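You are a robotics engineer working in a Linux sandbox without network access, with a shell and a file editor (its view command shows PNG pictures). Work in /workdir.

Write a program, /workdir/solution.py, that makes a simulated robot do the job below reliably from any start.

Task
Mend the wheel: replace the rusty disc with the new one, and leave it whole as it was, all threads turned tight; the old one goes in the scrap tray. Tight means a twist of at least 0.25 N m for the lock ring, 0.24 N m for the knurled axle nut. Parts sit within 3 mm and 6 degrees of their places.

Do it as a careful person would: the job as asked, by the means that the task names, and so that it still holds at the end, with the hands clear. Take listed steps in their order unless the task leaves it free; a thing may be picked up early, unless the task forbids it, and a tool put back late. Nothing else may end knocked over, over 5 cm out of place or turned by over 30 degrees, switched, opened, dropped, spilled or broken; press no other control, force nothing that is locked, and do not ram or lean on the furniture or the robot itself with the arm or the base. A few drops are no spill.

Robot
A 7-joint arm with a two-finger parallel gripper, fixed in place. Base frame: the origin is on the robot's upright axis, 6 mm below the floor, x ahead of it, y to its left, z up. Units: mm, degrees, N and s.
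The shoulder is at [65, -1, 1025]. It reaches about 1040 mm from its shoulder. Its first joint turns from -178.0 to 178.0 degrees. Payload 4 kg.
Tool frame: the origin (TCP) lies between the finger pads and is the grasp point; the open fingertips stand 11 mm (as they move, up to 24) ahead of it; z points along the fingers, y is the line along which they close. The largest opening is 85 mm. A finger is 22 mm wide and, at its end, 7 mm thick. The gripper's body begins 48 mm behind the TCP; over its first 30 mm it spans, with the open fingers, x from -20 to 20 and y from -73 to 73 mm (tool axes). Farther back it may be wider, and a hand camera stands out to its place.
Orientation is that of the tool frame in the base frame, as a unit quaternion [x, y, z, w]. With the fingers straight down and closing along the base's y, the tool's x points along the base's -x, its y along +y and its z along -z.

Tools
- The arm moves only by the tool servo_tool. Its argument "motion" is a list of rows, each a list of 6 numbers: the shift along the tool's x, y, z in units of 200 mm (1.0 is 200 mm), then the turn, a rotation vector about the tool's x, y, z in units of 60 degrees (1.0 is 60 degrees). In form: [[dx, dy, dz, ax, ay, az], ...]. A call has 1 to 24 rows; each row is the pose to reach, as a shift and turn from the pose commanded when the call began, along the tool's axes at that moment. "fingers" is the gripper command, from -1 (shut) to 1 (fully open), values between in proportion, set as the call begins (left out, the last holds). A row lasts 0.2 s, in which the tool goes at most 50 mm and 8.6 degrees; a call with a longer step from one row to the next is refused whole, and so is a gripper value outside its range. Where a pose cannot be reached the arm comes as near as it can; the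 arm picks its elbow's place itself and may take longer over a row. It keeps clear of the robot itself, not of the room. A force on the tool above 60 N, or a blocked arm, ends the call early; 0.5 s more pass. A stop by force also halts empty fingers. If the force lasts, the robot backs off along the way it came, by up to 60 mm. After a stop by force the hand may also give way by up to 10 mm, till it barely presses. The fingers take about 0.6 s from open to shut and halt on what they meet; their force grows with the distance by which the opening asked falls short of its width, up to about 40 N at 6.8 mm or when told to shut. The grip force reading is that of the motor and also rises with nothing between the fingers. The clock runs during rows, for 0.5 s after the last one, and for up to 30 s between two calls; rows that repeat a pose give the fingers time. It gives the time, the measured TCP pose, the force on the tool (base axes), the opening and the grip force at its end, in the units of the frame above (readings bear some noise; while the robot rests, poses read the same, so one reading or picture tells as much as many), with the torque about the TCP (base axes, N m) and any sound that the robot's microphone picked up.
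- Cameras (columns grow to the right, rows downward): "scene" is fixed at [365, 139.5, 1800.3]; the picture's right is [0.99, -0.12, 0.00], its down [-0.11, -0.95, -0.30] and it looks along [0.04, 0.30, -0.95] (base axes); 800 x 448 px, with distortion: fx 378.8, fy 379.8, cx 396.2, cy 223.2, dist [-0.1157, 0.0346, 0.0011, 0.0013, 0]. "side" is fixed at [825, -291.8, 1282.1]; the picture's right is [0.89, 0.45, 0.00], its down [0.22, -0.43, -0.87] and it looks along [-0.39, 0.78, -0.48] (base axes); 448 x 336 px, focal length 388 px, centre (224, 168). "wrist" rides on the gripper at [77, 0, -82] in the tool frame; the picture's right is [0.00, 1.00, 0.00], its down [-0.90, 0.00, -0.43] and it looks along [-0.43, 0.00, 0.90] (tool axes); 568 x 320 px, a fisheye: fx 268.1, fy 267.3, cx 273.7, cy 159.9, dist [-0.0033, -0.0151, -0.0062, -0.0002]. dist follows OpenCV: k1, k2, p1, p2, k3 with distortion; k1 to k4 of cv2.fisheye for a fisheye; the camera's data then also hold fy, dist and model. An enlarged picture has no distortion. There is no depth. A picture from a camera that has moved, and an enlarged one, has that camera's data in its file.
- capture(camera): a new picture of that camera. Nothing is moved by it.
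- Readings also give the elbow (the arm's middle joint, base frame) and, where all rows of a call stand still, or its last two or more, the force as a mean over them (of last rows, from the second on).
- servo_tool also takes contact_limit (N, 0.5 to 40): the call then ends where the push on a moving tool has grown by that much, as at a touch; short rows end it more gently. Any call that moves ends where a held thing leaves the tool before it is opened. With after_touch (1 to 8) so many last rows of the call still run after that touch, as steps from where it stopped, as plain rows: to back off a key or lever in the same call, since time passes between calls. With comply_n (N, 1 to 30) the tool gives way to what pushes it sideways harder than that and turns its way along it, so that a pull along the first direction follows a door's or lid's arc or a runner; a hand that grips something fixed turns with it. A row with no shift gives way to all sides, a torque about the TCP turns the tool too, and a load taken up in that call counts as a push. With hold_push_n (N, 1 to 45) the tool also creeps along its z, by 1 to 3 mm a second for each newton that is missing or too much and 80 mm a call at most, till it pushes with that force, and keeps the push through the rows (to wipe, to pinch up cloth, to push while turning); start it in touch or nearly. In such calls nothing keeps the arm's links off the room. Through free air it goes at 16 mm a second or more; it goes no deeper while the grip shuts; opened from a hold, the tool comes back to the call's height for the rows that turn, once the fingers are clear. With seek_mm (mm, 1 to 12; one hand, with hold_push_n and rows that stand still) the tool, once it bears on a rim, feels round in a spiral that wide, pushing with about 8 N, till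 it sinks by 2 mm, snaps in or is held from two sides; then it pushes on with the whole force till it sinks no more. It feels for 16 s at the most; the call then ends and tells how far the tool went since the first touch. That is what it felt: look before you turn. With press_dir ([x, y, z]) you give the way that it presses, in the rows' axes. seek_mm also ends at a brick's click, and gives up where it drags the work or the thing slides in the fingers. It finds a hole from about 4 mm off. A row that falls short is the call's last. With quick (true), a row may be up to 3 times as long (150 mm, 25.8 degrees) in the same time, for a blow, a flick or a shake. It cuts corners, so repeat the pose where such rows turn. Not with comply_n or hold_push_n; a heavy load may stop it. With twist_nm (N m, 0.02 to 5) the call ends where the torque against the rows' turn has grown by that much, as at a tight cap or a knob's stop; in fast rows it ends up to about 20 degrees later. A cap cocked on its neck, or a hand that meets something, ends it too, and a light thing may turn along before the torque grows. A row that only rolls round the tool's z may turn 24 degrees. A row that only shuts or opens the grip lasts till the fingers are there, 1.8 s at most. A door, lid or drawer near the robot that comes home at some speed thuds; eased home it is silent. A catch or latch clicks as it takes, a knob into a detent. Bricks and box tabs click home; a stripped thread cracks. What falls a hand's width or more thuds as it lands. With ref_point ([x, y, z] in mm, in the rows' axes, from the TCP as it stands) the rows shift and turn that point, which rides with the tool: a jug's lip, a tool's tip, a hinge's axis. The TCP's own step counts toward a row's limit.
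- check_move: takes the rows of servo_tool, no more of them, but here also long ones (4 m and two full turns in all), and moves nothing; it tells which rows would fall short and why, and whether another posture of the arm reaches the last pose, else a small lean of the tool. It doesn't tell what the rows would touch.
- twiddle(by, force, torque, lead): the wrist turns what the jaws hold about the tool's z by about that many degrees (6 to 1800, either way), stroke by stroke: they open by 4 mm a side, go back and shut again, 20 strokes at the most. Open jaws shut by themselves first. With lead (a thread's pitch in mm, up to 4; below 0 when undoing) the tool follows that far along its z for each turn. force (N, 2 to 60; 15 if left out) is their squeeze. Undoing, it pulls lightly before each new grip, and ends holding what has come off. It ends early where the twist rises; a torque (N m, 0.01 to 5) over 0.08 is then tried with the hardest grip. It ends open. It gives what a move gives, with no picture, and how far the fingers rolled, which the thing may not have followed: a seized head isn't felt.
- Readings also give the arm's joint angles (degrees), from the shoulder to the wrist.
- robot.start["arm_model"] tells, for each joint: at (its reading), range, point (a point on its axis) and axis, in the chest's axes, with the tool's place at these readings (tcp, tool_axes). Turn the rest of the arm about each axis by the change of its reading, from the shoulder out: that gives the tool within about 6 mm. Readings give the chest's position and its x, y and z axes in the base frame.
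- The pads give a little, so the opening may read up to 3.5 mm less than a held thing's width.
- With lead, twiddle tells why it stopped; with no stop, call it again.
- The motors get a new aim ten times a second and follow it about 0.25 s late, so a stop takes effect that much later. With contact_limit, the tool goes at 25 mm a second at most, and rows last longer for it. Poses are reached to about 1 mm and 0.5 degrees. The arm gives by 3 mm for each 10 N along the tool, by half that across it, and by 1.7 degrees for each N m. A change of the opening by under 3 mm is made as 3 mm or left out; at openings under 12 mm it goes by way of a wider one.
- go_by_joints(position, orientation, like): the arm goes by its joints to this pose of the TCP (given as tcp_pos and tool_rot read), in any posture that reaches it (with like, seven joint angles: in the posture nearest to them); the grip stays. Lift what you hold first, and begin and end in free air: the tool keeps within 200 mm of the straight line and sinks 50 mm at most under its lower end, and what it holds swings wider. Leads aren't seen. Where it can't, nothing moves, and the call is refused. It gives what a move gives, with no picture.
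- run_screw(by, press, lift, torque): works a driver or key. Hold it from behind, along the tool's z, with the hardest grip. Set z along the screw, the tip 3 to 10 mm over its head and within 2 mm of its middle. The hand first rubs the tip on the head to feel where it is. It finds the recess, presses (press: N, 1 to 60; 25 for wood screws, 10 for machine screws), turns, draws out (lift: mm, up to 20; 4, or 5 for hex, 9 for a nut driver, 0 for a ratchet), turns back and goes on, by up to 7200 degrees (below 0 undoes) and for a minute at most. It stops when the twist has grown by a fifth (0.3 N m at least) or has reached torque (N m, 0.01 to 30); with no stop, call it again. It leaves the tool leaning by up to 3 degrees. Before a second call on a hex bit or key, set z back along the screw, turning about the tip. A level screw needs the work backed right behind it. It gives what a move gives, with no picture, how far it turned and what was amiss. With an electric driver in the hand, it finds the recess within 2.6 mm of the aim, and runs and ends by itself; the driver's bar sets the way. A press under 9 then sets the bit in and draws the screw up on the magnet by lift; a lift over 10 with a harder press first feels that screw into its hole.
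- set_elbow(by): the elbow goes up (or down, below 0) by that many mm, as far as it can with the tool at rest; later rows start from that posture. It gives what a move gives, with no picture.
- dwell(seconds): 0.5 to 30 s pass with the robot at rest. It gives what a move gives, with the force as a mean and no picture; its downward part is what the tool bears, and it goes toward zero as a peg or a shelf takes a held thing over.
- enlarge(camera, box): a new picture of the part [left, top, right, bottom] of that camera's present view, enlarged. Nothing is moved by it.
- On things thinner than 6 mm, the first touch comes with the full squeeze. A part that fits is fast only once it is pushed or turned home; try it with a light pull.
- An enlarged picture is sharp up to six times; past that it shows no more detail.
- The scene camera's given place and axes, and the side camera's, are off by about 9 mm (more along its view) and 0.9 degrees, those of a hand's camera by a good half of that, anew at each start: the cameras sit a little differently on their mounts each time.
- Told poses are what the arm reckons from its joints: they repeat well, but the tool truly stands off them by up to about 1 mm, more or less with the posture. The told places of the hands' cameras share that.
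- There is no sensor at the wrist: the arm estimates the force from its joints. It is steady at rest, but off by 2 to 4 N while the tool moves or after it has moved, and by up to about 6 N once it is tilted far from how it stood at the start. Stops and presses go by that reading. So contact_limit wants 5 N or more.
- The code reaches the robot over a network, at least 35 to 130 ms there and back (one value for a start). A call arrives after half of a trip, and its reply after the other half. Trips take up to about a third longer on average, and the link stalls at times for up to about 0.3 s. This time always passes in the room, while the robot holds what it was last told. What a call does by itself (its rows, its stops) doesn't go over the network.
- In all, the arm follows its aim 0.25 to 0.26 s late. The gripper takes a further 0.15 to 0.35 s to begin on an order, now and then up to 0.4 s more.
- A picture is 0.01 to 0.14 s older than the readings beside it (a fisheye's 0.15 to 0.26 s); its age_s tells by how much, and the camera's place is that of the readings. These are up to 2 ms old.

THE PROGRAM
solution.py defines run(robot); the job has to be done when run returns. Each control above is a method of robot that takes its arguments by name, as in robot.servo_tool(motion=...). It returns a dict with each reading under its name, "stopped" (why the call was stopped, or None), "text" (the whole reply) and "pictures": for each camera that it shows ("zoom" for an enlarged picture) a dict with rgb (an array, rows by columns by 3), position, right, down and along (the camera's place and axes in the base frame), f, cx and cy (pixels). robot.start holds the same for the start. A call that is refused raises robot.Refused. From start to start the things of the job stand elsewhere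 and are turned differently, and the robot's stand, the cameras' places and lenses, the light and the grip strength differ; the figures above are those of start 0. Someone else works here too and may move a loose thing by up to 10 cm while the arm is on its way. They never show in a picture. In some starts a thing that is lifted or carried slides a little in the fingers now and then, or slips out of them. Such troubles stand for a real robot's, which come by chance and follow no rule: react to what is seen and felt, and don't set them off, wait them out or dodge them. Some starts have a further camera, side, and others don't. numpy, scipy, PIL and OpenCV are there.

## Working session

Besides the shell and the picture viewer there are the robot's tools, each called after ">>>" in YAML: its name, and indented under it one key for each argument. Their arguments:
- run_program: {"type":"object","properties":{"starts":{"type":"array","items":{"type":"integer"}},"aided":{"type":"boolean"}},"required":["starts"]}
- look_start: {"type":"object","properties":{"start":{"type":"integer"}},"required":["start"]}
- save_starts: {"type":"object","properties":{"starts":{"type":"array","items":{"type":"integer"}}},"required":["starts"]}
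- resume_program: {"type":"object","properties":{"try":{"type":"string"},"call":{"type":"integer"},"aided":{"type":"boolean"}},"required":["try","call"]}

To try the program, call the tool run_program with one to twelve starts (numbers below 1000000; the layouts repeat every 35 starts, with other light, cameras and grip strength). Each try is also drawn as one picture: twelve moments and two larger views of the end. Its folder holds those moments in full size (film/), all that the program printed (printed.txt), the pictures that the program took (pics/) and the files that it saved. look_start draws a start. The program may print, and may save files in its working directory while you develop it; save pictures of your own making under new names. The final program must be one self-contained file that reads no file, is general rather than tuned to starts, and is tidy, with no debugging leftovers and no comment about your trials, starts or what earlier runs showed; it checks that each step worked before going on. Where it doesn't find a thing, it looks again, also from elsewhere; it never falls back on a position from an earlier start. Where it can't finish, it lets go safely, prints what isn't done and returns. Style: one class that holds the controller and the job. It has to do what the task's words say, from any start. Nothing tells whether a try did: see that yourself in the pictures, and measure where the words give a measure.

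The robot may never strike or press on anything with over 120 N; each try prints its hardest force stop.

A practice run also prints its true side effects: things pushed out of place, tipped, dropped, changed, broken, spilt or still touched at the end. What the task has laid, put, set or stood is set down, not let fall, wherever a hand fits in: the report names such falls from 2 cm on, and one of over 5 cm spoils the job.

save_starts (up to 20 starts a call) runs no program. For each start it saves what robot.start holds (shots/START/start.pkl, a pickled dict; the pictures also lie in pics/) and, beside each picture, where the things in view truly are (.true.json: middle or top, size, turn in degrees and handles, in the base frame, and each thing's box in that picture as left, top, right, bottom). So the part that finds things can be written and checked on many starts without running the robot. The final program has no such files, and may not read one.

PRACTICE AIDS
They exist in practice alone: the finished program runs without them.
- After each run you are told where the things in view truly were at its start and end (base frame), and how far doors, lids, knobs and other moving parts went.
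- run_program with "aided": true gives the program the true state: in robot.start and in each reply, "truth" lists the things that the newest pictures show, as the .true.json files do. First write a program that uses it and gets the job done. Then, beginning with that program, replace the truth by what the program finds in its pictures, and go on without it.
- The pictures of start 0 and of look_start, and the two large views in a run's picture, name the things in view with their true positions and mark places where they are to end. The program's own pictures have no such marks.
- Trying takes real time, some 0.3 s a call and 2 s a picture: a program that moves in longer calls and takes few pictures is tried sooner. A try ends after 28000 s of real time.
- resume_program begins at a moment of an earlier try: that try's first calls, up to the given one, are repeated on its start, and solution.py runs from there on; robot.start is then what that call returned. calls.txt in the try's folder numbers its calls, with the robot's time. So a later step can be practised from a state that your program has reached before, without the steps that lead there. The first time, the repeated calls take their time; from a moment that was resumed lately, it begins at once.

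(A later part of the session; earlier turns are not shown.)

>>> run_program:
  starts: [27,18,6,30,34,26]
  aided: true

```text
start 27: the program crashed; ended at 7 s after 6 calls; force stops 0; side effects: none; picture: runs/015_start27/film.png
truly, at the start (base frame, mm): rear scooter wheel middle [525.0, 467.0, 807.0], turned -57.0 degrees; new disc middle [230.0, 670.0, 741.0], turned 92.0 degrees; axle spacer middle [525.0, 467.0, 840.0], turned -57.0 degrees; lock ring middle [525.0, 467.0, 820.0], turned -57.0 degrees; knurled axle nut middle [525.0, 467.0, 859.0], turned 159.0 degrees; rusty disc middle [525.0, 467.0, 808.0], turned -57.0 degrees; scrap tray top [657.0, 132.0, 739.0], turned -35.0 degrees; scrap tray middle [657.0, 132.0, 749.0], turned -35.0 degrees
truly, at the end (base frame, mm): rear scooter wheel middle [525.0, 467.0, 807.0], turned -57.0 degrees; new disc middle [230.0, 670.0, 741.0], turned 92.0 degrees; axle spacer middle [525.0, 467.0, 840.0], turned -57.0 degrees; lock ring middle [525.0, 467.0, 820.0], turned -57.0 degrees; knurled axle nut middle [525.0, 467.0, 859.0], turned 159.0 degrees; rusty disc middle [525.0, 467.0, 808.0], turned -57.0 degrees; scrap tray top [657.0, 132.0, 739.0], turned -35.0 degrees
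  #3 picture 0 wrist
  #4 picture 1 scene
  #5 4s [441.1, 2.4, 1109.1] y180.0 tilt [0. 0.] j7 140.6 F [-0.3, -0.1, -0.1] Tz -0.01 g 85.3 0.1 
  #6 7s [371.9, 301.2, 1061.9] y156.5 tilt [-0.  -0.1] j7 76.1 F [1.5, -0.2, -0.5] Tz -0.04 g 85.3 0.1 
      | out of reach, approached as far as the arm can: row 8 (row 8: joint 1 at its end (1 is at the shoulder); short by 13.0 mm and 1.0 degrees)
Traceback (most recent call last):
  File "solution.py", line 741, in run
    m.find_wheel(); show(m.wheel, 'rear scooter wheel'); print(m.reading['joint angles'])
    ~~~~~~~~~~~~^^
  File "solution.py", line 603, in find_wheel
    self.swing_to(heading, height + 320)
    ~~~~~~~~~~~~~^^^^^^^^^^^^^^^^^^^^^^^
  File "solution.py", line 619, in swing_to
    self.move(np.r_[(SHOULDER + 440 * way)[:2], height],
    ~~~~~~~~~^^^^^^^^^^^^^^^^^^^^^^^^^^^^^^^^^^^^^^^^^^^
  File "solution.py", line 463, in move
    return self.follow(self.line(point, yaw, lean, step), **options)
           ~~~~~~~~~~~^^^^^^^^^^^^^^^^^^^^^^^^^^^^^^^^^^^^^^^^^^^^^^
  File "solution.py", line 442, in follow
    arrived, end = self.servo(rows, **options), leg[-1]
                   ~~~~~~~~~~^^^^^^^^^^^^^^^^^
  File "solution.py", line 433, in servo
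    raise self.Mishap(stop or "a pose was out of reach")
<run_path>.WheelMender.Mishap: a pose was out of reach

start 18: the program ran to its end; ended at 59 s after 47 calls; force stops 0; side effects: none; picture: runs/015_start18/film.png
truly, at the start (base frame, mm): rear scooter wheel middle [471.0, 301.0, 807.0], turned -85.0 degrees; new disc middle [266.0, 646.0, 742.0], turned -25.0 degrees; axle spacer middle [471.0, 301.0, 841.0], turned -85.0 degrees; lock ring middle [471.0, 301.0, 821.0], turned 109.0 degrees; knurled axle nut middle [471.0, 301.0, 862.0], turned 161.0 degrees; rusty disc middle [471.0, 301.0, 809.0], turned -86.0 degrees; scrap tray top [665.0, -11.0, 740.0], turned -52.0 degrees; scrap tray middle [665.0, -11.0, 750.0], turned -52.0 degrees
truly, at the end (base frame, mm): rear scooter wheel middle [471.0, 301.0, 807.0], turned -85.0 degrees; new disc middle [266.0, 646.0, 742.0], turned -25.0 degrees; axle spacer middle [471.0, 301.0, 841.0], turned -85.0 degrees; lock ring middle [471.0, 301.0, 821.0], turned 109.0 degrees; knurled axle nut middle [471.0, 301.0, 862.0], turned 161.0 degrees; rusty disc middle [471.0, 301.0, 809.0], turned -86.0 degrees; scrap tray top [665.0, -11.0, 740.0], turned -52.0 degrees; leaflet middle [731.0, 535.0, 868.0], turned -66.0 degrees; scrap tray middle [665.0, -11.0, 750.0], turned -52.0 degrees
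  #21 picture 9 wrist
  #22 21s [464.4, 303.5, 895.2] y246.3 tilt [ 0.1 -0.1] j7 -106.6 F [0.4, -0.4, -0.2] Tz -0.22 g 85.1 0.1 
  #24 picture 10 zoom
  #25 23s [464.6, 303.2, 895.2] y-53.6 tilt [ 0.3 -0.2] j7 -69.5 F [-0.2, -3.1, -0.5] Tz -0.21 g 85.1 0.0 
  #27 picture 11 zoom
  #28 26s [464.6, 303.1, 895.4] y6.5 tilt [ 0.1 -0.1] j7 -34.1 F [-0.1, -2.0, -0.5] Tz -0.26 g 85.1 0.0 
  #30 picture 12 zoom
  #31 29s [464.5, 303.0, 895.4] y66.4 tilt [0. 0.] j7 0.7 F [0.5, -1.5, -2.2] Tz -0.19 g 85.1 0.1 
  #33 picture 13 zoom
  #34 32s [464.2, 303.2, 895.1] y126.5 tilt [0.1 0.1] j7 40.9 F [0.9, -0.4, -0.1] Tz -0.02 g 85.1 0.1 
  #36 picture 14 zoom
  #37 35s [464.0, 302.9, 895.1] y186.1 tilt [-0.1  0.2] j7 97.5 F [-0.1, -1.6, -0.1] Tz -0.26 g 85.1 0.0 
  #39 picture 15 zoom
  #40 38s [470.4, 301.6, 924.5] y126.1 tilt [ 0.1 -0.2] j7 42.4 F [0.2, -0.7, 0.3] Tz -0.2 g 85.1 0.1 
  #41 40s [470.5, 301.8, 924.7] y126.3 tilt [ 0.1 -0.2] j7 42.5 F [0.3, -0.7, 0.4] Tz -0.21 g 0.0 31.7 {'fingers': -1.0}
  #42 44s [470.1, 301.0, 902.6] y126.1 tilt [ 0.1 -0.2] j7 41.7 F [-0.8, -1.9, 0.5] Tz -0.01 g 0.0 31.6 {'contact_limit': 8.0}
      | stopped in row 15: the force on the tool changed by as much as was asked
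== wheel [470.53 301.63 735.08] yaw 32.0 true [471.0, 301.0, 807.0] -85.0 [736.0, 879.0] cpu 2.3
== cal [-6.73 -3.67  1.14 -0.2   0.26 -0.28] [[ 0.03  0.15 -0.18 -0.04 -0.03 -0.05  0.24 -0.03 -0.08]
 [-0.16  0.18  0.13  0.16 -0.01 -0.07  0.08 -0.05 -0.27]
 [ 0.02  0.21  0.16 -0.19 -0.02  0.15 -0.04 -0.03 -0.27]]
  #43 45s [470.2, 301.6, 915.0] y126.1 tilt [ 0.1 -0.1] j7 42.3 F [0.4, -1.6, 0.3] Tz -0.05 g 0.0 32.0 
  #44 46s [470.2, 301.6, 914.9] y126.1 tilt [ 0.1 -0.1] j7 42.3 F [0.5, -1.6, 0.2] Tz -0.07 g 85.1 0.1 {'fingers': 1.0}
  #45 48s [470.3, 302.0, 915.2] y201.6 tilt [-0.1 -0. ] j7 113.9 F [0.2, -1.8, -0.3] Tz -0.02 g 85.1 0.0 
[1.2, 72.8, -100.1, 83.1, 73.6, 101.7, 113.9]
  #46 53s [470.3, 302.4, 915.3] y230.9 tilt [-0.   0.1] j7 -123.4 F [0.5, -1.5, -0.4] Tz -0.14 g 85.1 0.0 
[74.8, 53.8, 78.7, 86.5, -53.0, 83.1, -123.4]
  #47 59s [470.7, 301.6, 915.4] y201.4 tilt [0.1 0.1] j7 122.1 F [0.1, -1.6, -0.4] Tz -0.22 g 85.1 0.0 
[0.4, 58.6, -79.5, 83.5, 57.5, 84.3, 122.1]
== scrap tray [666.66  -6.69 735.43] yaw 37.6 true [665.0, -11.0, 750.0] -52.0 [736.0, 764.0] cpu 9.7
== new disc [262.35 647.67 734.81] yaw 35.1 true [266.0, 646.0, 742.0] -25.0 [736.0, 748.0] cpu 18.4
== spot [470.53 516.63 735.08]
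== spot [345.53 476.63 735.08]
== spot [655.53 191.63 735.08]

start 6: the program ran to its end; ended at 64 s after 48 calls; force stops 0; side effects: none; picture: runs/015_start6/film.png
truly, at the start (base frame, mm): rear scooter wheel middle [359.0, -468.0, 816.0], turned -125.0 degrees; new disc middle [683.0, -250.0, 751.0], turned 35.0 degrees; axle spacer middle [359.0, -468.0, 850.0], turned -125.0 degrees; lock ring middle [359.0, -468.0, 830.0], turned -125.0 degrees; knurled axle nut middle [359.0, -468.0, 871.0], turned -152.0 degrees; rusty disc middle [359.0, -468.0, 818.0], turned -125.0 degrees; scrap tray top [146.0, -749.0, 749.0], turned -100.0 degrees
truly, at the end (base frame, mm): rear scooter wheel middle [359.0, -468.0, 816.0], turned -125.0 degrees; new disc middle [683.0, -250.0, 751.0], turned 35.0 degrees; axle spacer middle [359.0, -468.0, 850.0], turned -125.0 degrees; lock ring middle [359.0, -468.0, 830.0], turned -125.0 degrees; knurled axle nut middle [359.0, -468.0, 871.0], turned -152.0 degrees; rusty disc middle [359.0, -468.0, 818.0], turned -125.0 degrees; scrap tray top [146.0, -749.0, 749.0], turned -100.0 degrees; leaflet middle [531.0, -732.0, 877.0], turned -136.0 degrees; scrap tray middle [146.0, -749.0, 759.0], turned -100.0 degrees
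st
  #23 26s [362.3, -465.2, 902.5] y152.6 tilt [-0.2  0.2] j7 -109.2 F [-1.7, -0.2, 1.4] Tz 0.21 g 85.2 0.0 
  #25 picture 10 zoom
  #26 29s [361.5, -464.0, 901.3] y212.5 tilt [0.  0.3] j7 -66.9 F [-0.1, -0.4, 2.1] Tz 0.14 g 85.2 0.1 
  #28 picture 11 zoom
  #29 31s [361.6, -465.0, 901.9] y-87.2 tilt [-0.1  0.1] j7 -29.9 F [0.3, 0.7, 0.6] Tz 0.16 g 85.2 0.1 
  #31 picture 12 zoom
  #32 34s [362.2, -465.4, 902.1] y-27.5 tilt [-0.1 -0.1] j7 6.5 F [0.3, 1.0, 0.2] Tz 0.16 g 85.2 0.0 
  #34 picture 13 zoom
  #35 36s [362.1, -465.3, 902.2] y32.6 tilt [ 0.1 -0.1] j7 48.8 F [0.0, 0.9, 1.3] Tz 0.02 g 85.2 0.0 
  #37 picture 14 zoom
  #38 40s [361.9, -464.5, 902.3] y92.4 tilt [-0.1 -0.2] j7 105.6 F [0.3, 0.3, -0.4] Tz -0.01 g 85.2 0.1 
  #40 picture 15 zoom
  #41 43s [360.1, -468.1, 933.2] y32.4 tilt [-0.1  0.2] j7 50.4 F [-0.9, 0.3, -0.6] Tz 0.11 g 85.2 0.1 
  #42 46s [359.8, -468.2, 933.5] y32.4 tilt [-0.   0.1] j7 50.4 F [-0.7, 0.2, -0.6] Tz 0.11 g 0.0 37.1 {'fingers': -1.0}
  #43 49s [359.1, -467.9, 911.3] y32.4 tilt [-0.1  0.2] j7 49.2 F [-0.1, 0.4, 2.1] Tz 0.19 g 0.0 36.4 {'contact_limit': 8.0}
      | stopped in row 14: the force on the tool changed by as much as was asked
== wheel [ 359.37 -467.78  743.78] yaw 54.9 true [359.0, -468.0, 816.0] -125.0 [745.0, 888.0] cpu 2.2
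== cal [-1.24 -3.82 -0.29 -0.23 -0.27  0.1 ] [[-0.11 -0.15  0.18 -0.12 -0.02 -0.13  0.17  0.13  0.06]
 [-0.08  0.31 -0.05  0.16 -0.16 -0.1  -0.06  0.02 -0.05]
 [-0.03  0.01 -0.18 -0.13 -0.21  0.    0.21  0.21  0.11]]
  #44 50s [359.5, -467.3, 924.1] y32.4 tilt [-0.   0.1] j7 49.8 F [-0.7, 0.2, -0.7] Tz -0.04 g 0.0 36.6 
  #45 51s [358.9, -467.6, 924.0] y32.4 tilt [-0.   0.1] j7 49.9 F [-0.6, 0.3, -0.2] Tz -0.07 g 84.9 0.1 {'fingers': 1.0}
  #46 53s [359.2, -467.7, 923.8] y107.8 tilt [0.1 0.2] j7 122.2 F [-0.4, 0.6, 0.2] Tz 0.09 g 84.9 0.2 
[-88.3, 70.8, -95.1, 71.5, 72.8, 100.6, 122.2]
  #47 58s [360.0, -467.8, 924.0] y137.5 tilt [ 0.2 -0.1] j7 -128.2 F [0.0, -0.2, 1.3] Tz 0.16 g 84.9 0.0 
[-24.1, 56.3, 76.4, 75.1, -54.1, 87.2, -128.2]
  #48 64s [359.4, -467.8, 923.3] y107.8 tilt [ 0.3 -0. ] j7 130.4 F [0.0, 1.7, 1.0] Tz 0.1 g 84.9 0.0 
[-87.2, 57.4, -71.3, 72.0, 53.2, 84.6, 130.4]
== scrap tray [ 147.92 -746.67  744.5 ] yaw 81.0 true [146.0, -749.0, 759.0] -100.0 [745.0, 773.0] cpu 9.8
== new disc [ 685.57 -249.41  742.96] yaw 34.5 true [683.0, -250.0, 751.0] 35.0 [745.0, 757.0] cpu 18.7
== spot [ 154.37 -532.78  743.78]
== spot [ 424.37 -262.78  743.78]
== spot [ 534.37 -342.78  743.78]

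start 30: the program ran to its end; ended at 62 s after 47 calls; force stops 0; side effects: none; picture: runs/015_start30/film.png
truly, at the start (base frame, mm): rear scooter wheel middle [350.0, 623.0, 806.0], turned -53.0 degrees; new disc middle [95.0, 757.0, 741.0], turned -54.0 degrees; axle spacer middle [350.0, 623.0, 840.0], turned -53.0 degrees; lock ring middle [350.0, 623.0, 820.0], turned 129.0 degrees; knurled axle nut middle [350.0, 623.0, 858.0], turned -53.0 degrees; rusty disc middle [350.0, 623.0, 808.0], turned -53.0 degrees; scrap tray top [642.0, 430.0, 739.0], turned -28.0 degrees
truly, at the end (base frame, mm): rear scooter wheel middle [350.0, 623.0, 806.0], turned -53.0 degrees; new disc middle [95.0, 757.0, 741.0], turned -54.0 degrees; axle spacer middle [350.0, 623.0, 840.0], turned -53.0 degrees; lock ring middle [350.0, 623.0, 820.0], turned 129.0 degrees; knurled axle nut middle [350.0, 623.0, 858.0], turned -53.0 degrees; rusty disc middle [350.0, 623.0, 808.0], turned -53.0 degrees; scrap tray top [642.0, 430.0, 739.0], turned -28.0 degrees; leaflet middle [620.0, 865.0, 867.0], turned -48.0 degrees; scrap tray middle [642.0, 430.0, 749.0], turned -28.0 degrees
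 
  #20 picture 8 zoom
  #21 picture 9 wrist
  #22 21s [351.1, 619.6, 890.8] y-84.7 tilt [-0.1  0.2] j7 -139.3 F [0.1, 1.4, 1.5] Tz 0.04 g 85.3 0.1 
  #24 picture 10 zoom
  #25 24s [352.0, 619.8, 890.8] y-24.4 tilt [ 0. -0.] j7 -89.7 F [-0.6, 1.0, 1.3] Tz 0.02 g 85.3 0.1 
  #27 picture 11 zoom
  #28 27s [351.8, 620.0, 891.0] y35.3 tilt [ 0.  -0.1] j7 -40.6 F [-0.5, 1.7, -0.2] Tz 0.14 g 85.3 0.0 
  #30 picture 12 zoom
  #31 30s [351.7, 619.5, 890.3] y95.4 tilt [0.2 0. ] j7 17.6 F [-1.1, -0.2, 0.5] Tz 0.15 g 85.3 0.1 
  #33 picture 13 zoom
  #34 33s [351.6, 619.5, 890.8] y155.3 tilt [0.1 0.3] j7 75.7 F [-1.1, 0.5, 0.4] Tz -0.1 g 85.3 0.1 
  #36 picture 14 zoom
  #37 36s [351.8, 619.4, 890.3] y215.3 tilt [0.2 0.2] j7 134.4 F [-1.6, 0.3, -0.7] Tz 0.07 g 85.3 0.0 
  #39 picture 15 zoom
  #40 39s [350.4, 622.4, 922.3] y155.3 tilt [ 0.1 -0. ] j7 78.4 F [-2.4, 0.0, -0.6] Tz -0.04 g 85.3 0.1 
  #41 42s [350.6, 622.1, 922.5] y155.2 tilt [ 0.1 -0. ] j7 78.2 F [-2.6, 0.4, 0.0] Tz 0.03 g 0.0 38.8 {'fingers': -1.0}
  #42 45s [350.9, 622.0, 900.4] y155.2 tilt [ 0.1 -0.1] j7 76.6 F [-1.8, -1.1, 4.0] Tz 0.14 g 0.0 39.7 {'contact_limit': 8.0}
      | stopped in row 15: the force on the tool changed by as much as was asked
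== wheel [350.75 622.2  732.88] yaw 6.8 true [350.0, 623.0, 806.0] -53.0 [735.0, 878.0] cpu 2.3
== cal [-0.91 -0.5   1.17 -0.63 -0.15  0.32] [[ 0.15  0.03 -0.08  0.11 -0.02  0.04 -0.07 -0.16 -0.01]
 [ 0.01 -0.02  0.15 -0.23 -0.09  0.07 -0.08  0.01  0.19]
 [-0.06 -0.05  0.04  0.04  0.13 -0.   -0.19 -0.02  0.12]]
  #43 46s [350.3, 622.0, 912.7] y155.3 tilt [ 0.1 -0. ] j7 77.5 F [-0.2, 2.3, 0.2] Tz 0.02 g 0.0 38.6 
  #44 48s [350.4, 622.2, 913.0] y155.2 tilt [ 0.2 -0. ] j7 77.5 F [0.0, 2.2, 0.1] Tz -0.01 g 85.3 0.1 {'fingers': 1.0}
  #45 50s [351.5, 622.0, 912.9] y230.3 tilt [-0.1 -0. ] j7 152.0 F [0.1, 1.5, -0.9] Tz 0.13 g 85.3 0.0 
[55.1, 69.8, -64.1, 25.6, 58.4, 97.7, 152.0]
  #46 56s [350.3, 622.8, 912.5] y259.6 tilt [0.  0.2] j7 -154.5 F [-1.0, 0.2, 1.0] Tz 0.0 g 85.3 0.0 
[74.3, 64.1, 44.7, 29.3, -39.5, 93.7, -154.5]
  #47 62s [351.4, 622.4, 913.0] y230.1 tilt [-0.   0.1] j7 154.9 F [0.3, -1.0, 0.8] Tz 0.05 g 85.3 0.1 
[56.8, 66.5, -44.8, 26.4, 40.3, 93.8, 154.9]
== scrap tray [640.81 432.29 733.3 ] yaw 61.8 true [642.0, 430.0, 749.0] -28.0 [735.0, 763.0] cpu 10.0
== new disc [ 95.57 757.7  732.09] yaw 6.4 true [95.0, 757.0, 741.0] -54.0 [735.0, 747.0] cpu 18.4
== spot [135.75 622.2  732.88]
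== spot [415.75 417.2  732.88]
== spot [115.75 542.2  732.88]

start 34: the program ran to its end; ended at 60 s after 47 calls; force stops 0; side effects: none; picture: runs/015_start34/film.png
truly, at the start (base frame, mm): rear scooter wheel middle [337.0, 623.0, 810.0], turned -35.0 degrees; new disc middle [19.0, 807.0, 745.0], turned 138.0 degrees; axle spacer middle [337.0, 623.0, 844.0], turned -35.0 degrees; lock ring middle [337.0, 623.0, 824.0], turned -141.0 degrees; knurled axle nut middle [337.0, 623.0, 862.0], turned -35.0 degrees; rusty disc middle [337.0, 623.0, 812.0], turned -36.0 degrees; scrap tray top [590.0, 463.0, 743.0], turned -36.0 degrees
truly, at the end (base frame, mm): rear scooter wheel middle [337.0, 623.0, 810.0], turned -35.0 degrees; new disc middle [19.0, 807.0, 745.0], turned 138.0 degrees; axle spacer middle [337.0, 623.0, 844.0], turned -35.0 degrees; lock ring middle [337.0, 623.0, 824.0], turned -141.0 degrees; knurled axle nut middle [337.0, 623.0, 862.0], turned -35.0 degrees; rusty disc middle [337.0, 623.0, 812.0], turned -36.0 degrees; scrap tray top [590.0, 463.0, 743.0], turned -36.0 degrees; leaflet middle [410.0, 934.0, 871.0], turned -37.0 degrees; scrap tray middle [590.0, 463.0, 753.0], turned -36.0 degrees
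e 8 zoom
  #21 picture 9 wrist
  #22 21s [340.1, 624.7, 903.0] y-84.1 tilt [ 0.2 -0.2] j7 -139.5 F [-2.7, 1.2, 0.0] Tz -0.33 g 85.2 0.0 
  #24 picture 10 zoom
  #25 24s [340.3, 624.8, 902.7] y-23.9 tilt [ 0.3 -0.1] j7 -89.7 F [-2.4, 1.3, 1.7] Tz -0.16 g 85.2 0.1 
  #27 picture 11 zoom
  #28 26s [340.6, 624.2, 902.8] y36.2 tilt [ 0.4 -0.1] j7 -39.8 F [-1.0, 2.9, 1.2] Tz -0.03 g 85.2 0.1 
  #30 picture 12 zoom
  #31 29s [340.0, 624.1, 902.1] y96.2 tilt [ 0.  -0.2] j7 18.5 F [-3.0, 2.3, 1.5] Tz -0.21 g 85.2 0.0 
  #33 picture 13 zoom
  #34 32s [339.9, 624.3, 902.7] y156.3 tilt [0.4 0. ] j7 76.8 F [-1.2, 0.6, 2.7] Tz -0.32 g 85.2 0.0 
  #36 picture 14 zoom
  #37 35s [340.0, 624.3, 902.7] y216.2 tilt [0.1 0. ] j7 135.6 F [-1.5, 1.9, 0.8] Tz -0.22 g 85.2 0.0 
  #39 picture 15 zoom
  #40 38s [336.8, 623.6, 933.2] y156.0 tilt [ 0.1 -0. ] j7 78.0 F [-1.5, 1.9, 0.0] Tz -0.18 g 85.2 0.0 
  #41 40s [336.7, 623.6, 932.8] y156.0 tilt [ 0.1 -0. ] j7 78.0 F [-1.4, 1.9, 0.0] Tz -0.15 g 0.0 32.7 {'fingers': -1.0}
  #42 44s [337.6, 623.2, 905.3] y155.9 tilt [0.1 0.1] j7 75.6 F [-1.1, 0.9, 1.6] Tz -0.06 g 0.0 32.7 {'contact_limit': 8.0}
      | stopped in row 19: the force on the tool changed by as much as was asked
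== wheel [336.63 623.28 737.78] yaw 24.3 true [337.0, 623.0, 810.0] -35.0 [739.0, 882.0] cpu 2.2
== cal [ 2.7  -1.68  7.    0.09  0.16  0.09] [[ 0.01 -0.03  0.09  0.11  0.04 -0.1   0.01 -0.12  0.  ]
 [-0.03  0.04  0.04 -0.06 -0.06 -0.2   0.08 -0.06  0.25]
 [-0.01 -0.16 -0.17 -0.19  0.02  0.25  0.11 -0.03  0.17]]
  #43 45s [336.5, 623.6, 917.5] y155.9 tilt [0.  0.2] j7 76.4 F [-3.1, 1.1, 1.5] Tz -0.21 g 0.0 32.4 
  #44 46s [336.9, 623.2, 917.8] y155.9 tilt [-0.3  0.1] j7 76.9 F [-1.4, 1.3, 0.1] Tz -0.24 g 85.2 0.0 {'fingers': 1.0}
  #45 48s [336.4, 623.1, 917.8] y231.0 tilt [0.  0.3] j7 150.3 F [-2.5, 0.3, 1.7] Tz -0.16 g 85.2 0.0 
[55.0, 68.1, -62.0, 29.2, 55.4, 96.2, 150.3]
  #46 54s [336.7, 623.3, 917.0] y261.0 tilt [ 0.2 -0. ] j7 -151.6 F [-2.3, -0.6, 1.5] Tz -0.06 g 85.2 0.1 
[77.7, 64.6, 54.8, 31.2, -47.8, 95.6, -151.6]
  #47 60s [336.4, 623.3, 916.7] y231.2 tilt [-0.1  0.2] j7 151.7 F [-1.0, 1.8, -0.4] Tz -0.24 g 85.2 0.3 
[55.7, 67.2, -56.0, 28.9, 50.0, 95.0, 151.7]
== scrap tray [588.33 466.59 738.07] yaw 54.3 true [590.0, 463.0, 753.0] -36.0 [739.0, 767.0] cpu 10.4
== new disc [ 16.86 807.95 737.1 ] yaw 19.1 true [19.0, 807.0, 745.0] 138.0 [739.0, 751.0] cpu 19.7
== spot [121.63 623.28 737.78]
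== spot [401.63 418.28 737.78]
== spot [ 61.63 678.28 737.78]

start 26: the program ran to its end; ended at 64 s after 47 calls; force stops 0; side effects: none; picture: runs/015_start26/film.png
truly, at the start (base frame, mm): rear scooter wheel middle [726.0, -64.0, 819.0], turned -100.0 degrees; new disc middle [890.0, 260.0, 753.0], turned -13.0 degrees; axle spacer middle [726.0, -64.0, 852.0], turned -100.0 degrees; lock ring middle [726.0, -64.0, 833.0], turned 177.0 degrees; knurled axle nut middle [726.0, -64.0, 871.0], turned 49.0 degrees; rusty disc middle [726.0, -64.0, 820.0], turned -100.0 degrees; scrap tray top [565.0, -387.0, 751.0], turned -102.0 degrees
truly, at the end (base frame, mm): rear scooter wheel middle [726.0, -64.0, 819.0], turned -100.0 degrees; new disc middle [890.0, 260.0, 753.0], turned -13.0 degrees; axle spacer middle [726.0, -64.0, 852.0], turned -100.0 degrees; lock ring middle [726.0, -64.0, 833.0], turned 177.0 degrees; knurled axle nut middle [726.0, -64.0, 871.0], turned 49.0 degrees; rusty disc middle [726.0, -64.0, 820.0], turned -100.0 degrees; scrap tray top [565.0, -387.0, 751.0], turned -102.0 degrees; leaflet middle [962.0, -309.0, 880.0], turned -105.0 degrees; scrap tray middle [565.0, -387.0, 761.0], turned -102.0 degrees
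ture 8 zoom
  #21 picture 9 wrist
  #22 22s [726.7, -60.4, 902.8] y204.2 tilt [0.1 0. ] j7 -135.0 F [0.1, 0.0, 0.6] Tz 0.11 g 85.1 0.0 
  #24 picture 10 zoom
  #25 25s [726.3, -60.7, 902.6] y264.5 tilt [-0.  -0.2] j7 -87.4 F [-0.2, 0.3, -1.2] Tz 0.11 g 85.1 0.1 
  #27 picture 11 zoom
  #28 28s [726.7, -60.4, 902.4] y-35.5 tilt [ 0.1 -0. ] j7 -40.6 F [-1.3, -0.4, -0.1] Tz 0.12 g 85.1 0.1 
  #30 picture 12 zoom
  #31 31s [726.8, -60.0, 901.9] y24.4 tilt [ 0.  -0.1] j7 16.6 F [0.4, 0.0, -0.1] Tz 0.04 g 85.1 0.2 
  #33 picture 13 zoom
  #34 34s [726.8, -60.1, 902.1] y84.6 tilt [0.  0.2] j7 74.2 F [0.2, -0.2, 0.0] Tz 0.11 g 85.1 0.0 
  #36 picture 14 zoom
  #37 37s [726.9, -60.4, 902.2] y144.5 tilt [-0.1 -0.2] j7 131.9 F [0.2, 0.7, -1.0] Tz 0.02 g 85.1 0.1 
  #39 picture 15 zoom
  #40 40s [726.6, -63.4, 932.4] y84.1 tilt [-0.1 -0.1] j7 75.3 F [0.1, 0.5, -0.4] Tz 0.03 g 85.1 0.1 
  #41 42s [726.5, -63.9, 932.5] y84.2 tilt [-0.1 -0.1] j7 75.3 F [0.6, 0.2, -1.2] Tz 0.07 g 0.0 28.8 {'fingers': -1.0}
  #42 46s [726.3, -63.4, 914.0] y84.2 tilt [-0.2 -0.1] j7 74.3 F [-0.7, 0.0, -0.2] Tz 0.29 g 0.0 28.8 {'contact_limit': 8.0}
      | stopped in row 14: the force on the tool changed by as much as was asked
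== wheel [726.74 -63.64 746.48] yaw 20.4 true [726.0, -64.0, 819.0] -100.0 [747.0, 890.0] cpu 2.1
== cal [-1.05 -2.41 -3.21 -0.2  -0.04 -0.35] [[ 0.1   0.12  0.03 -0.02 -0.08 -0.02  0.03  0.04 -0.18]
 [-0.13  0.07  0.2  -0.05 -0.06  0.02 -0.01 -0.   -0.03]
 [ 0.08 -0.14  0.04  0.07 -0.07 -0.12 -0.13  0.17  0.1 ]]
  #43 46s [726.7, -64.0, 926.4] y84.2 tilt [-0.1 -0.1] j7 75.1 F [-0.5, 0.2, -1.4] Tz 0.14 g 0.0 29.4 
  #44 48s [726.7, -63.8, 926.4] y84.4 tilt [-0.1 -0.1] j7 75.3 F [0.0, 0.7, -0.7] Tz 0.07 g 85.1 0.1 {'fingers': 1.0}
  #45 51s [726.4, -63.5, 927.1] y159.7 tilt [-0.1 -0.3] j7 148.2 F [-0.4, 0.4, 0.2] Tz 0.07 g 85.1 0.0 
[-18.2, 66.5, -63.4, 33.6, 55.8, 96.1, 148.2]
  #46 58s [726.9, -64.8, 926.7] y189.5 tilt [ 0.  -0.1] j7 -148.7 F [-0.2, -0.1, 0.4] Tz 0.22 g 85.1 0.0 
[8.5, 62.8, 58.3, 36.2, -49.4, 95.2, -148.7]
  #47 64s [726.9, -64.2, 926.4] y159.7 tilt [0.  0.1] j7 150.1 F [-0.6, -0.2, 0.1] Tz 0.04 g 85.1 0.1 
[-17.5, 64.9, -55.5, 33.4, 48.3, 94.1, 150.1]
== scrap tray [ 581.55 -385.52  747.01] yaw 77.8 true [565.0, -387.0, 761.0] -102.0 [747.0, 775.0] cpu 10.2
== new disc [891.29 261.33 746.21] yaw 46.9 true [890.0, 260.0, 753.0] -13.0 [747.0, 759.0] cpu 18.7
== spot [726.74 151.36 746.48]
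== spot [646.74 136.36 746.48]
== spot [686.74 221.36 746.48]
```

```bash
cd /workdir; ls runs | tail -6; for d in $(ls -d runs/* | tail -6); do echo $d; grep -v "^  #" $d/printed.txt | cut -c1-250; done
```

```text
015_start18
015_start26
015_start27
015_start30
015_start34
015_start6
runs/015_start18
== wheel [476.28 305.08 735.28] yaw 35.6 true [471.0, 301.0, 807.0] -85.0 [736.0, 879.0] cpu 1.3
[-5.8, 32.3, -68.9, 80.8, 30.1, 86.6, 82.8]
      | stopped in row 15: the force on the tool changed by as much as was asked
== wheel [470.53 301.63 735.08] yaw 32.0 true [471.0, 301.0, 807.0] -85.0 [736.0, 879.0] cpu 2.3
== cal [-6.73 -3.67  1.14 -0.2   0.26 -0.28] [[ 0.03  0.15 -0.18 -0.04 -0.03 -0.05  0.24 -0.03 -0.08]
 [-0.16  0.18  0.13  0.16 -0.01 -0.07  0.08 -0.05 -0.27]
 [ 0.02  0.21  0.16 -0.19 -0.02  0.15 -0.04 -0.03 -0.27]]
[1.2, 72.8, -100.1, 83.1, 73.6, 101.7, 113.9]
[74.8, 53.8, 78.7, 86.5, -53.0, 83.1, -123.4]
[0.4, 58.6, -79.5, 83.5, 57.5, 84.3, 122.1]
== scrap tray [666.66  -6.69 735.43] yaw 37.6 true [665.0, -11.0, 750.0] -52.0 [736.0, 764.0] cpu 9.7
== new disc [262.35 647.67 734.81] yaw 35.1 true [266.0, 646.0, 742.0] -25.0 [736.0, 748.0] cpu 18.4
== spot [470.53 516.63 735.08]
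== spot [345.53 476.63 735.08]
== spot [655.53 191.63 735.08]
runs/015_start26
== wheel [728.59 -65.89 746.19] yaw 20.0 true [726.0, -64.0, 819.0] -100.0 [747.0, 890.0] cpu 1.0
[-43.1, 29.2, -61.2, 80.5, 25.3, 85.0, 87.2]
      | stopped in row 14: the force on the tool changed by as much as was asked
== wheel [726.74 -63.64 746.48] yaw 20.4 true [726.0, -64.0, 819.0] -100.0 [747.0, 890.0] cpu 2.1
== cal [-1.05 -2.41 -3.21 -0.2  -0.04 -0.35] [[ 0.1   0.12  0.03 -0.02 -0.08 -0.02  0.03  0.04 -0.18]
 [-0.13  0.07  0.2  -0.05 -0.06  0.02 -0.01 -0.   -0.03]
 [ 0.08 -0.14  0.04  0.07 -0.07 -0.12 -0.13  0.17  0.1 ]]
[-18.2, 66.5, -63.4, 33.6, 55.8, 96.1, 148.2]
[8.5, 62.8, 58.3, 36.2, -49.4, 95.2, -148.7]
[-17.5, 64.9, -55.5, 33.4, 48.3, 94.1, 150.1]
== scrap tray [ 581.55 -385.52  747.01] yaw 77.8 true [565.0, -387.0, 761.0] -102.0 [747.0, 775.0] cpu 10.2
== new disc [891.29 261.33 746.21] yaw 46.9 true [890.0, 260.0, 753.0] -13.0 [747.0, 759.0] cpu 18.7
== spot [726.74 151.36 746.48]
== spot [646.74 136.36 746.48]
== spot [686.74 221.36 746.48]
runs/015_start27
      | out of reach, approached as far as the arm can: row 8 (row 8: joint 1 at its end (1 is at the shoulder); short by 13.0 mm and 1.0 degrees)
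Traceback (most recent call last):
  File "solution.py", line 741, in run
    m.find_wheel(); show(m.wheel, 'rear scooter wheel'); print(m.reading['joint angles'])
    ~~~~~~~~~~~~^^
  File "solution.py", line 603, in find_wheel
    self.swing_to(heading, height + 320)
    ~~~~~~~~~~~~~^^^^^^^^^^^^^^^^^^^^^^^
  File "solution.py", line 619, in swing_to
    self.move(np.r_[(SHOULDER + 440 * way)[:2], height],
    ~~~~~~~~~^^^^^^^^^^^^^^^^^^^^^^^^^^^^^^^^^^^^^^^^^^^
  File "solution.py", line 463, in move
    return self.follow(self.line(point, yaw, lean, step), **options)
           ~~~~~~~~~~~^^^^^^^^^^^^^^^^^^^^^^^^^^^^^^^^^^^^^^^^^^^^^^
  File "solution.py", line 442, in follow
    arrived, end = self.servo(rows, **options), leg[-1]
                   ~~~~~~~~~~^^^^^^^^^^^^^^^^^
  File "solution.py", line 433, in servo
    raise self.Mishap(stop or "a pose was out of reach")
<run_path>.WheelMender.Mishap: a pose was out of reach
runs/015_start30
== wheel [346.71 625.32 732.38] yaw 7.4 true [350.0, 623.0, 806.0] -53.0 [735.0, 878.0] cpu 1.3
[65.4, 18.1, 0.5, 82.0, -0.1, 79.9, 110.4]
      | stopped in row 15: the force on the tool changed by as much as was asked
== wheel [350.75 622.2  732.88] yaw 6.8 true [350.0, 623.0, 806.0] -53.0 [735.0, 878.0] cpu 2.3
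== cal [-0.91 -0.5   1.17 -0.63 -0.15  0.32] [[ 0.15  0.03 -0.08  0.11 -0.02  0.04 -0.07 -0.16 -0.01]
 [ 0.01 -0.02  0.15 -0.23 -0.09  0.07 -0.08  0.01  0.19]
 [-0.06 -0.05  0.04  0.04  0.13 -0.   -0.19 -0.02  0.12]]
[55.1, 69.8, -64.1, 25.6, 58.4, 97.7, 152.0]
[74.3, 64.1, 44.7, 29.3, -39.5, 93.7, -154.5]
[56.8, 66.5, -44.8, 26.4, 40.3, 93.8, 154.9]
== scrap tray [640.81 432.29 733.3 ] yaw 61.8 true [642.0, 430.0, 749.0] -28.0 [735.0, 763.0] cpu 10.0
== new disc [ 95.57 757.7  732.09] yaw 6.4 true [95.0, 757.0, 741.0] -54.0 [735.0, 747.0] cpu 18.4
== spot [135.75 622.2  732.88]
== spot [415.75 417.2  732.88]
== spot [115.75 542.2  732.88]
runs/015_start34
== wheel [334.04 620.04 745.19] yaw 24.5 true [337.0, 623.0, 810.0] -35.0 [739.0, 882.0] cpu 1.1
[40.6, 22.3, -37.9, 81.0, 13.5, 81.3, 97.8]
      | stopped in row 19: the force on the tool changed by as much as was asked
== wheel [336.63 623.28 737.78] yaw 24.3 true [337.0, 623.0, 810.0] -35.0 [739.0, 882.0] cpu 2.2
== cal [ 2.7  -1.68  7.    0.09  0.16  0.09] [[ 0.01 -0.03  0.09  0.11  0.04 -0.1   0.01 -0.12  0.  ]
 [-0.03  0.04  0.04 -0.06 -0.06 -0.2   0.08 -0.06  0.25]
 [-0.01 -0.16 -0.17 -0.19  0.02  0.25  0.11 -0.03  0.17]]
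[55.0, 68.1, -62.0, 29.2, 55.4, 96.2, 150.3]
[77.7, 64.6, 54.8, 31.2, -47.8, 95.6, -151.6]
[55.7, 67.2, -56.0, 28.9, 50.0, 95.0, 151.7]
== scrap tray [588.33 466.59 738.07] yaw 54.3 true [590.0, 463.0, 753.0] -36.0 [739.0, 767.0] cpu 10.4
== new disc [ 16.86 807.95 737.1 ] yaw 19.1 true [19.0, 807.0, 745.0] 138.0 [739.0, 751.0] cpu 19.7
== spot [121.63 623.28 737.78]
== spot [401.63 418.28 737.78]
== spot [ 61.63 678.28 737.78]
runs/015_start6
== wheel [ 359.98 -471.26  745.1 ] yaw 55.1 true [359.0, -468.0, 816.0] -125.0 [745.0, 888.0] cpu 1.2
[-81.3, 21.5, -35.1, 81.3, 12.3, 80.9, 98.5]
      | stopped in row 14: the force on the tool changed by as much as was asked
== wheel [ 359.37 -467.78  743.78] yaw 54.9 true [359.0, -468.0, 816.0] -125.0 [745.0, 888.0] cpu 2.2
== cal [-1.24 -3.82 -0.29 -0.23 -0.27  0.1 ] [[-0.11 -0.15  0.18 -0.12 -0.02 -0.13  0.17  0.13  0.06]
 [-0.08  0.31 -0.05  0.16 -0.16 -0.1  -0.06  0.02 -0.05]
 [-0.03  0.01 -0.18 -0.13 -0.21  0.    0.21  0.21  0.11]]
[-88.3, 70.8, -95.1, 71.5, 72.8, 100.6, 122.2]
[-24.1, 56.3, 76.4, 75.1, -54.1, 87.2, -128.2]
[-87.2, 57.4, -71.3, 72.0, 53.2, 84.6, 130.4]
== scrap tray [ 147.92 -746.67  744.5 ] yaw 81.0 true [146.0, -749.0, 759.0] -100.0 [745.0, 773.0] cpu 9.8
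== new disc [ 685.57 -249.41  742.96] yaw 34.5 true [683.0, -250.0, 751.0] 35.0 [745.0, 757.0] cpu 18.7
== spot [ 154.37 -532.78  743.78]
== spot [ 424.37 -262.78  743.78]
== spot [ 534.37 -342.78  743.78]
```

```bash
cd /workdir; ls; cat mk.sh; cat src/a_head.py src/b_models.py
```

```text
body.py
cal0.npy
lay.py
mk.sh
mont.py
off.py
old
ov.py
ov.txt
pics
runs
shots
solution.py
spy.py
src
start0
t1.py
t2.py
t3.py
t4.py
t5.py
x_cal.npy
x_stack.npy
#!/bin/sh
cd /workdir && cat src/[a-y]_*.py spy.py ${1:-body.py} > solution.py && python3 -c "import ast;ast.parse(open('solution.py').read())"
"""Replaces the rusty brake disc of a scooter wheel that lies on a table.

Lengths are in mm, angles in degrees. Things are found by fitting models of their edges to
pictures; the hand's camera is calibrated on the wheel before anything is gripped.
"""
from itertools import product
from types import SimpleNamespace as Record

import cv2
import numpy as np
from scipy.spatial.transform import Rotation

UP = np.array([0.0, 0.0, 1.0])

# The wheel: its radius, and levels above the table on which it lies.
TYRE_RADIUS, TYRE_TOP = 160.0, 66.0
DISC_SEAT, RING_SEAT, SPACER_SEAT, NUT_SEAT, AXLE_TIP = 67.0, 79.0, 93.0, 117.0, 143.0

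# The arm: its first joint, its links, and how far the hand turns either way from straight.
SHOULDER = np.array([60.0, 0.0, 1025.0])
UPPER_ARM, FOREARM, HAND = 421.0, 314.0, 310.0
SWING = 165.0

USUAL_TABLE_HEIGHT = 740.0  # where the search begins; the true height is measured
FOUND = 0.6  # share of a model's edges that a picture has to show
TOUCH = 8.0  # N
TIGHT = 0.35  # N m, with a margin for the noise of the reading


class WheelMender:
    """The controller and the job."""

    class Mishap(Exception):
        """A step went wrong in a way that a new attempt may put right."""

    def __init__(self, robot):
        self.robot = robot
        self.make_things()
        self.stack = [self.old_disc, self.ring, self.spacer, self.nut]
        self.held = self.hold = self.table = None
        self.camera_error = np.zeros(6)
        self.note(robot.dwell(seconds=0.5))
        self.adopt_pose()
        self.lens = self.look()
        self.mount = Record(axes=self.tool.axes.T @ self.lens.axes,
                            origin=(self.lens.origin - self.tool.origin) @ self.tool.axes)

    # ---------------------------------------------------------------- models of the things

    @staticmethod
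    def circle(radius, z, count, centre=(0.0, 0.0), flutes=0):
        """A level circle as short segments, shaped (count, 2, 3); wavy if it has flutes."""
        angle = np.linspace(0, 2 * np.pi, count, endpoint=False)[:, None] + [0, 0.01]
        radius = radius * (0.975 + 0.025 * np.cos(flutes * angle))
        return np.stack([centre[0] + radius * np.cos(angle), centre[1] + radius * np.sin(angle),
                         np.full(angle.shape, z)], axis=-1)

    @staticmethod
    def polygon(sides, across, z, count):
        """The middle stretches of the sides of a level regular polygon, as short segments."""
        normal = np.exp(2j * np.pi * np.arange(sides) / sides)[:, None, None]
        along = np.linspace(-0.8, 0.8, count)[:, None] + [0, 0.01]
        points = (normal * across / 2 * (1 + 1j * along * np.tan(np.pi / sides))).reshape(-1, 2)
        return np.stack([points.real, points.imag, np.full(points.shape, z)], axis=-1)

    @staticmethod
    def thing(name, edges, solids, period, **facts):
        """A thing: its edges, its coaxial tubes (inner, outer, low, high), symmetry and pose."""
        return Record(name=name, edges=np.vstack(edges), solids=solids, period=period,
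                      radius=max(solid[1] for solid in solids), axes=np.eye(3), origin=None,
                      **facts)

    def make_collar(self, name, radius, bore, height, flutes, **facts):
        """A fluted nut or ring, or a plain spacer."""
        count = 6 * flutes or 72
        edges = []
        for face, inward in ((0.0, 1), (height, -1)):
            edges += [self.circle(radius - 0.48, face, count, flutes=flutes),
                      self.circle(radius, face + 0.55 * inward, count, flutes=flutes)]
            if flutes:
                edges += [self.circle(bore, face or 0.95, count, flutes=flutes)]
            else:
                edges += [self.circle(bore + 1.24, face, 48),
                          self.circle(bore, face + 1.24 * inward, 48)]
        solid = (bore + 0.2, radius * (0.955 if flutes else 0.995), 0.2, height - 0.2)
        return self.thing(name, edges, [solid], 360 / flutes if flutes else 0,
                          width=2 * radius, height=height, grip_from=0.0, **facts)

    def make_disc(self, name):
        """A brake disc: a drilled plate under a boss with a hexagonal bore."""
        edges = [self.circle(70, 2, 90), self.circle(25, 12, 60), self.polygon(6, 31, 12, 6)]
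        for k in range(24):
            way = np.array([np.cos(k * np.pi / 12), np.sin(k * np.pi / 12)])
            edges.append(self.circle(1.9, 2, 5, way * (63.6 if k % 2 else 56.05)))
            if k % 4 == 0:
                edges.append(self.circle(8, 2, 20, way * 39))
        return self.thing(name, edges, [(16.5, 70, 0, 2), (16.5, 25, 0, 12)], 60, width=50.0,
                          height=12.0, grip_from=2.0, seat=DISC_SEAT, pitch=0, thread=0.0)

    def make_things(self):
        self.nut = self.make_collar("axle nut", 16.0, 5.3, 13.0, 14,
                                    seat=NUT_SEAT, pitch=1.5, thread=8.5)
        self.spacer = self.make_collar("spacer", 15.0, 5.41, 24.0, 0,
                                       seat=SPACER_SEAT, pitch=0, thread=0.0)
        self.ring = self.make_collar("lock ring", 21.0, 12.35, 12.0, 18,
                                     seat=RING_SEAT, pitch=1.0, thread=3.0)
        self.old_disc, self.new_disc = self.make_disc("rusty disc"), self.make_disc("new disc")
        self.tray = self.thing(
            "scrap tray", [self.polygon(4, 190, 28, 24), self.polygon(4, 183, 28, 24)],
            [(95, 125, 0, 28)], 90)
        self.rim_edges = np.vstack([self.circle(92.5, 60, 60), self.circle(100, 60, 60),
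                                    self.circle(156, 35, 60)])
        self.tip_edges = self.circle(4.0, AXLE_TIP, 48)
        self.hub_edges = np.vstack([
            self.circle(30.7, 66.2, 72), self.polygon(6, 30, DISC_SEAT, 8),
            self.polygon(6, 30, 76.6, 8), self.polygon(6, 27, 78.3, 8),
            self.circle(11.8, 91.6, 48), self.circle(10.4, SPACER_SEAT, 48)])
        self.wheel = self.thing(
            "wheel", [self.rim_edges],
            [(101, 150, 10, 58), (0, 75, 0, 57), (0, 30, 0, 66), (0, 14, 0, 77),
             (0, 11.8, 0, 92), (0, 5, 0, AXLE_TIP - 1)], 60)
        self.things = [self.wheel, self.tray, self.old_disc, self.new_disc,
                       self.ring, self.spacer, self.nut]

    def besides(self, thing):
        """The other things whose places are known."""
        return [other for other in self.things if other is not thing and other.origin is not None]

    def level(self, part):
        """The height of a part's underside above the table."""
        return part.origin[2] - self.wheel.origin[2]

    @staticmethod
    def tilt(part):
        return np.degrees(np.arccos(np.clip(part.axes[2, 2], -1, 1)))
```

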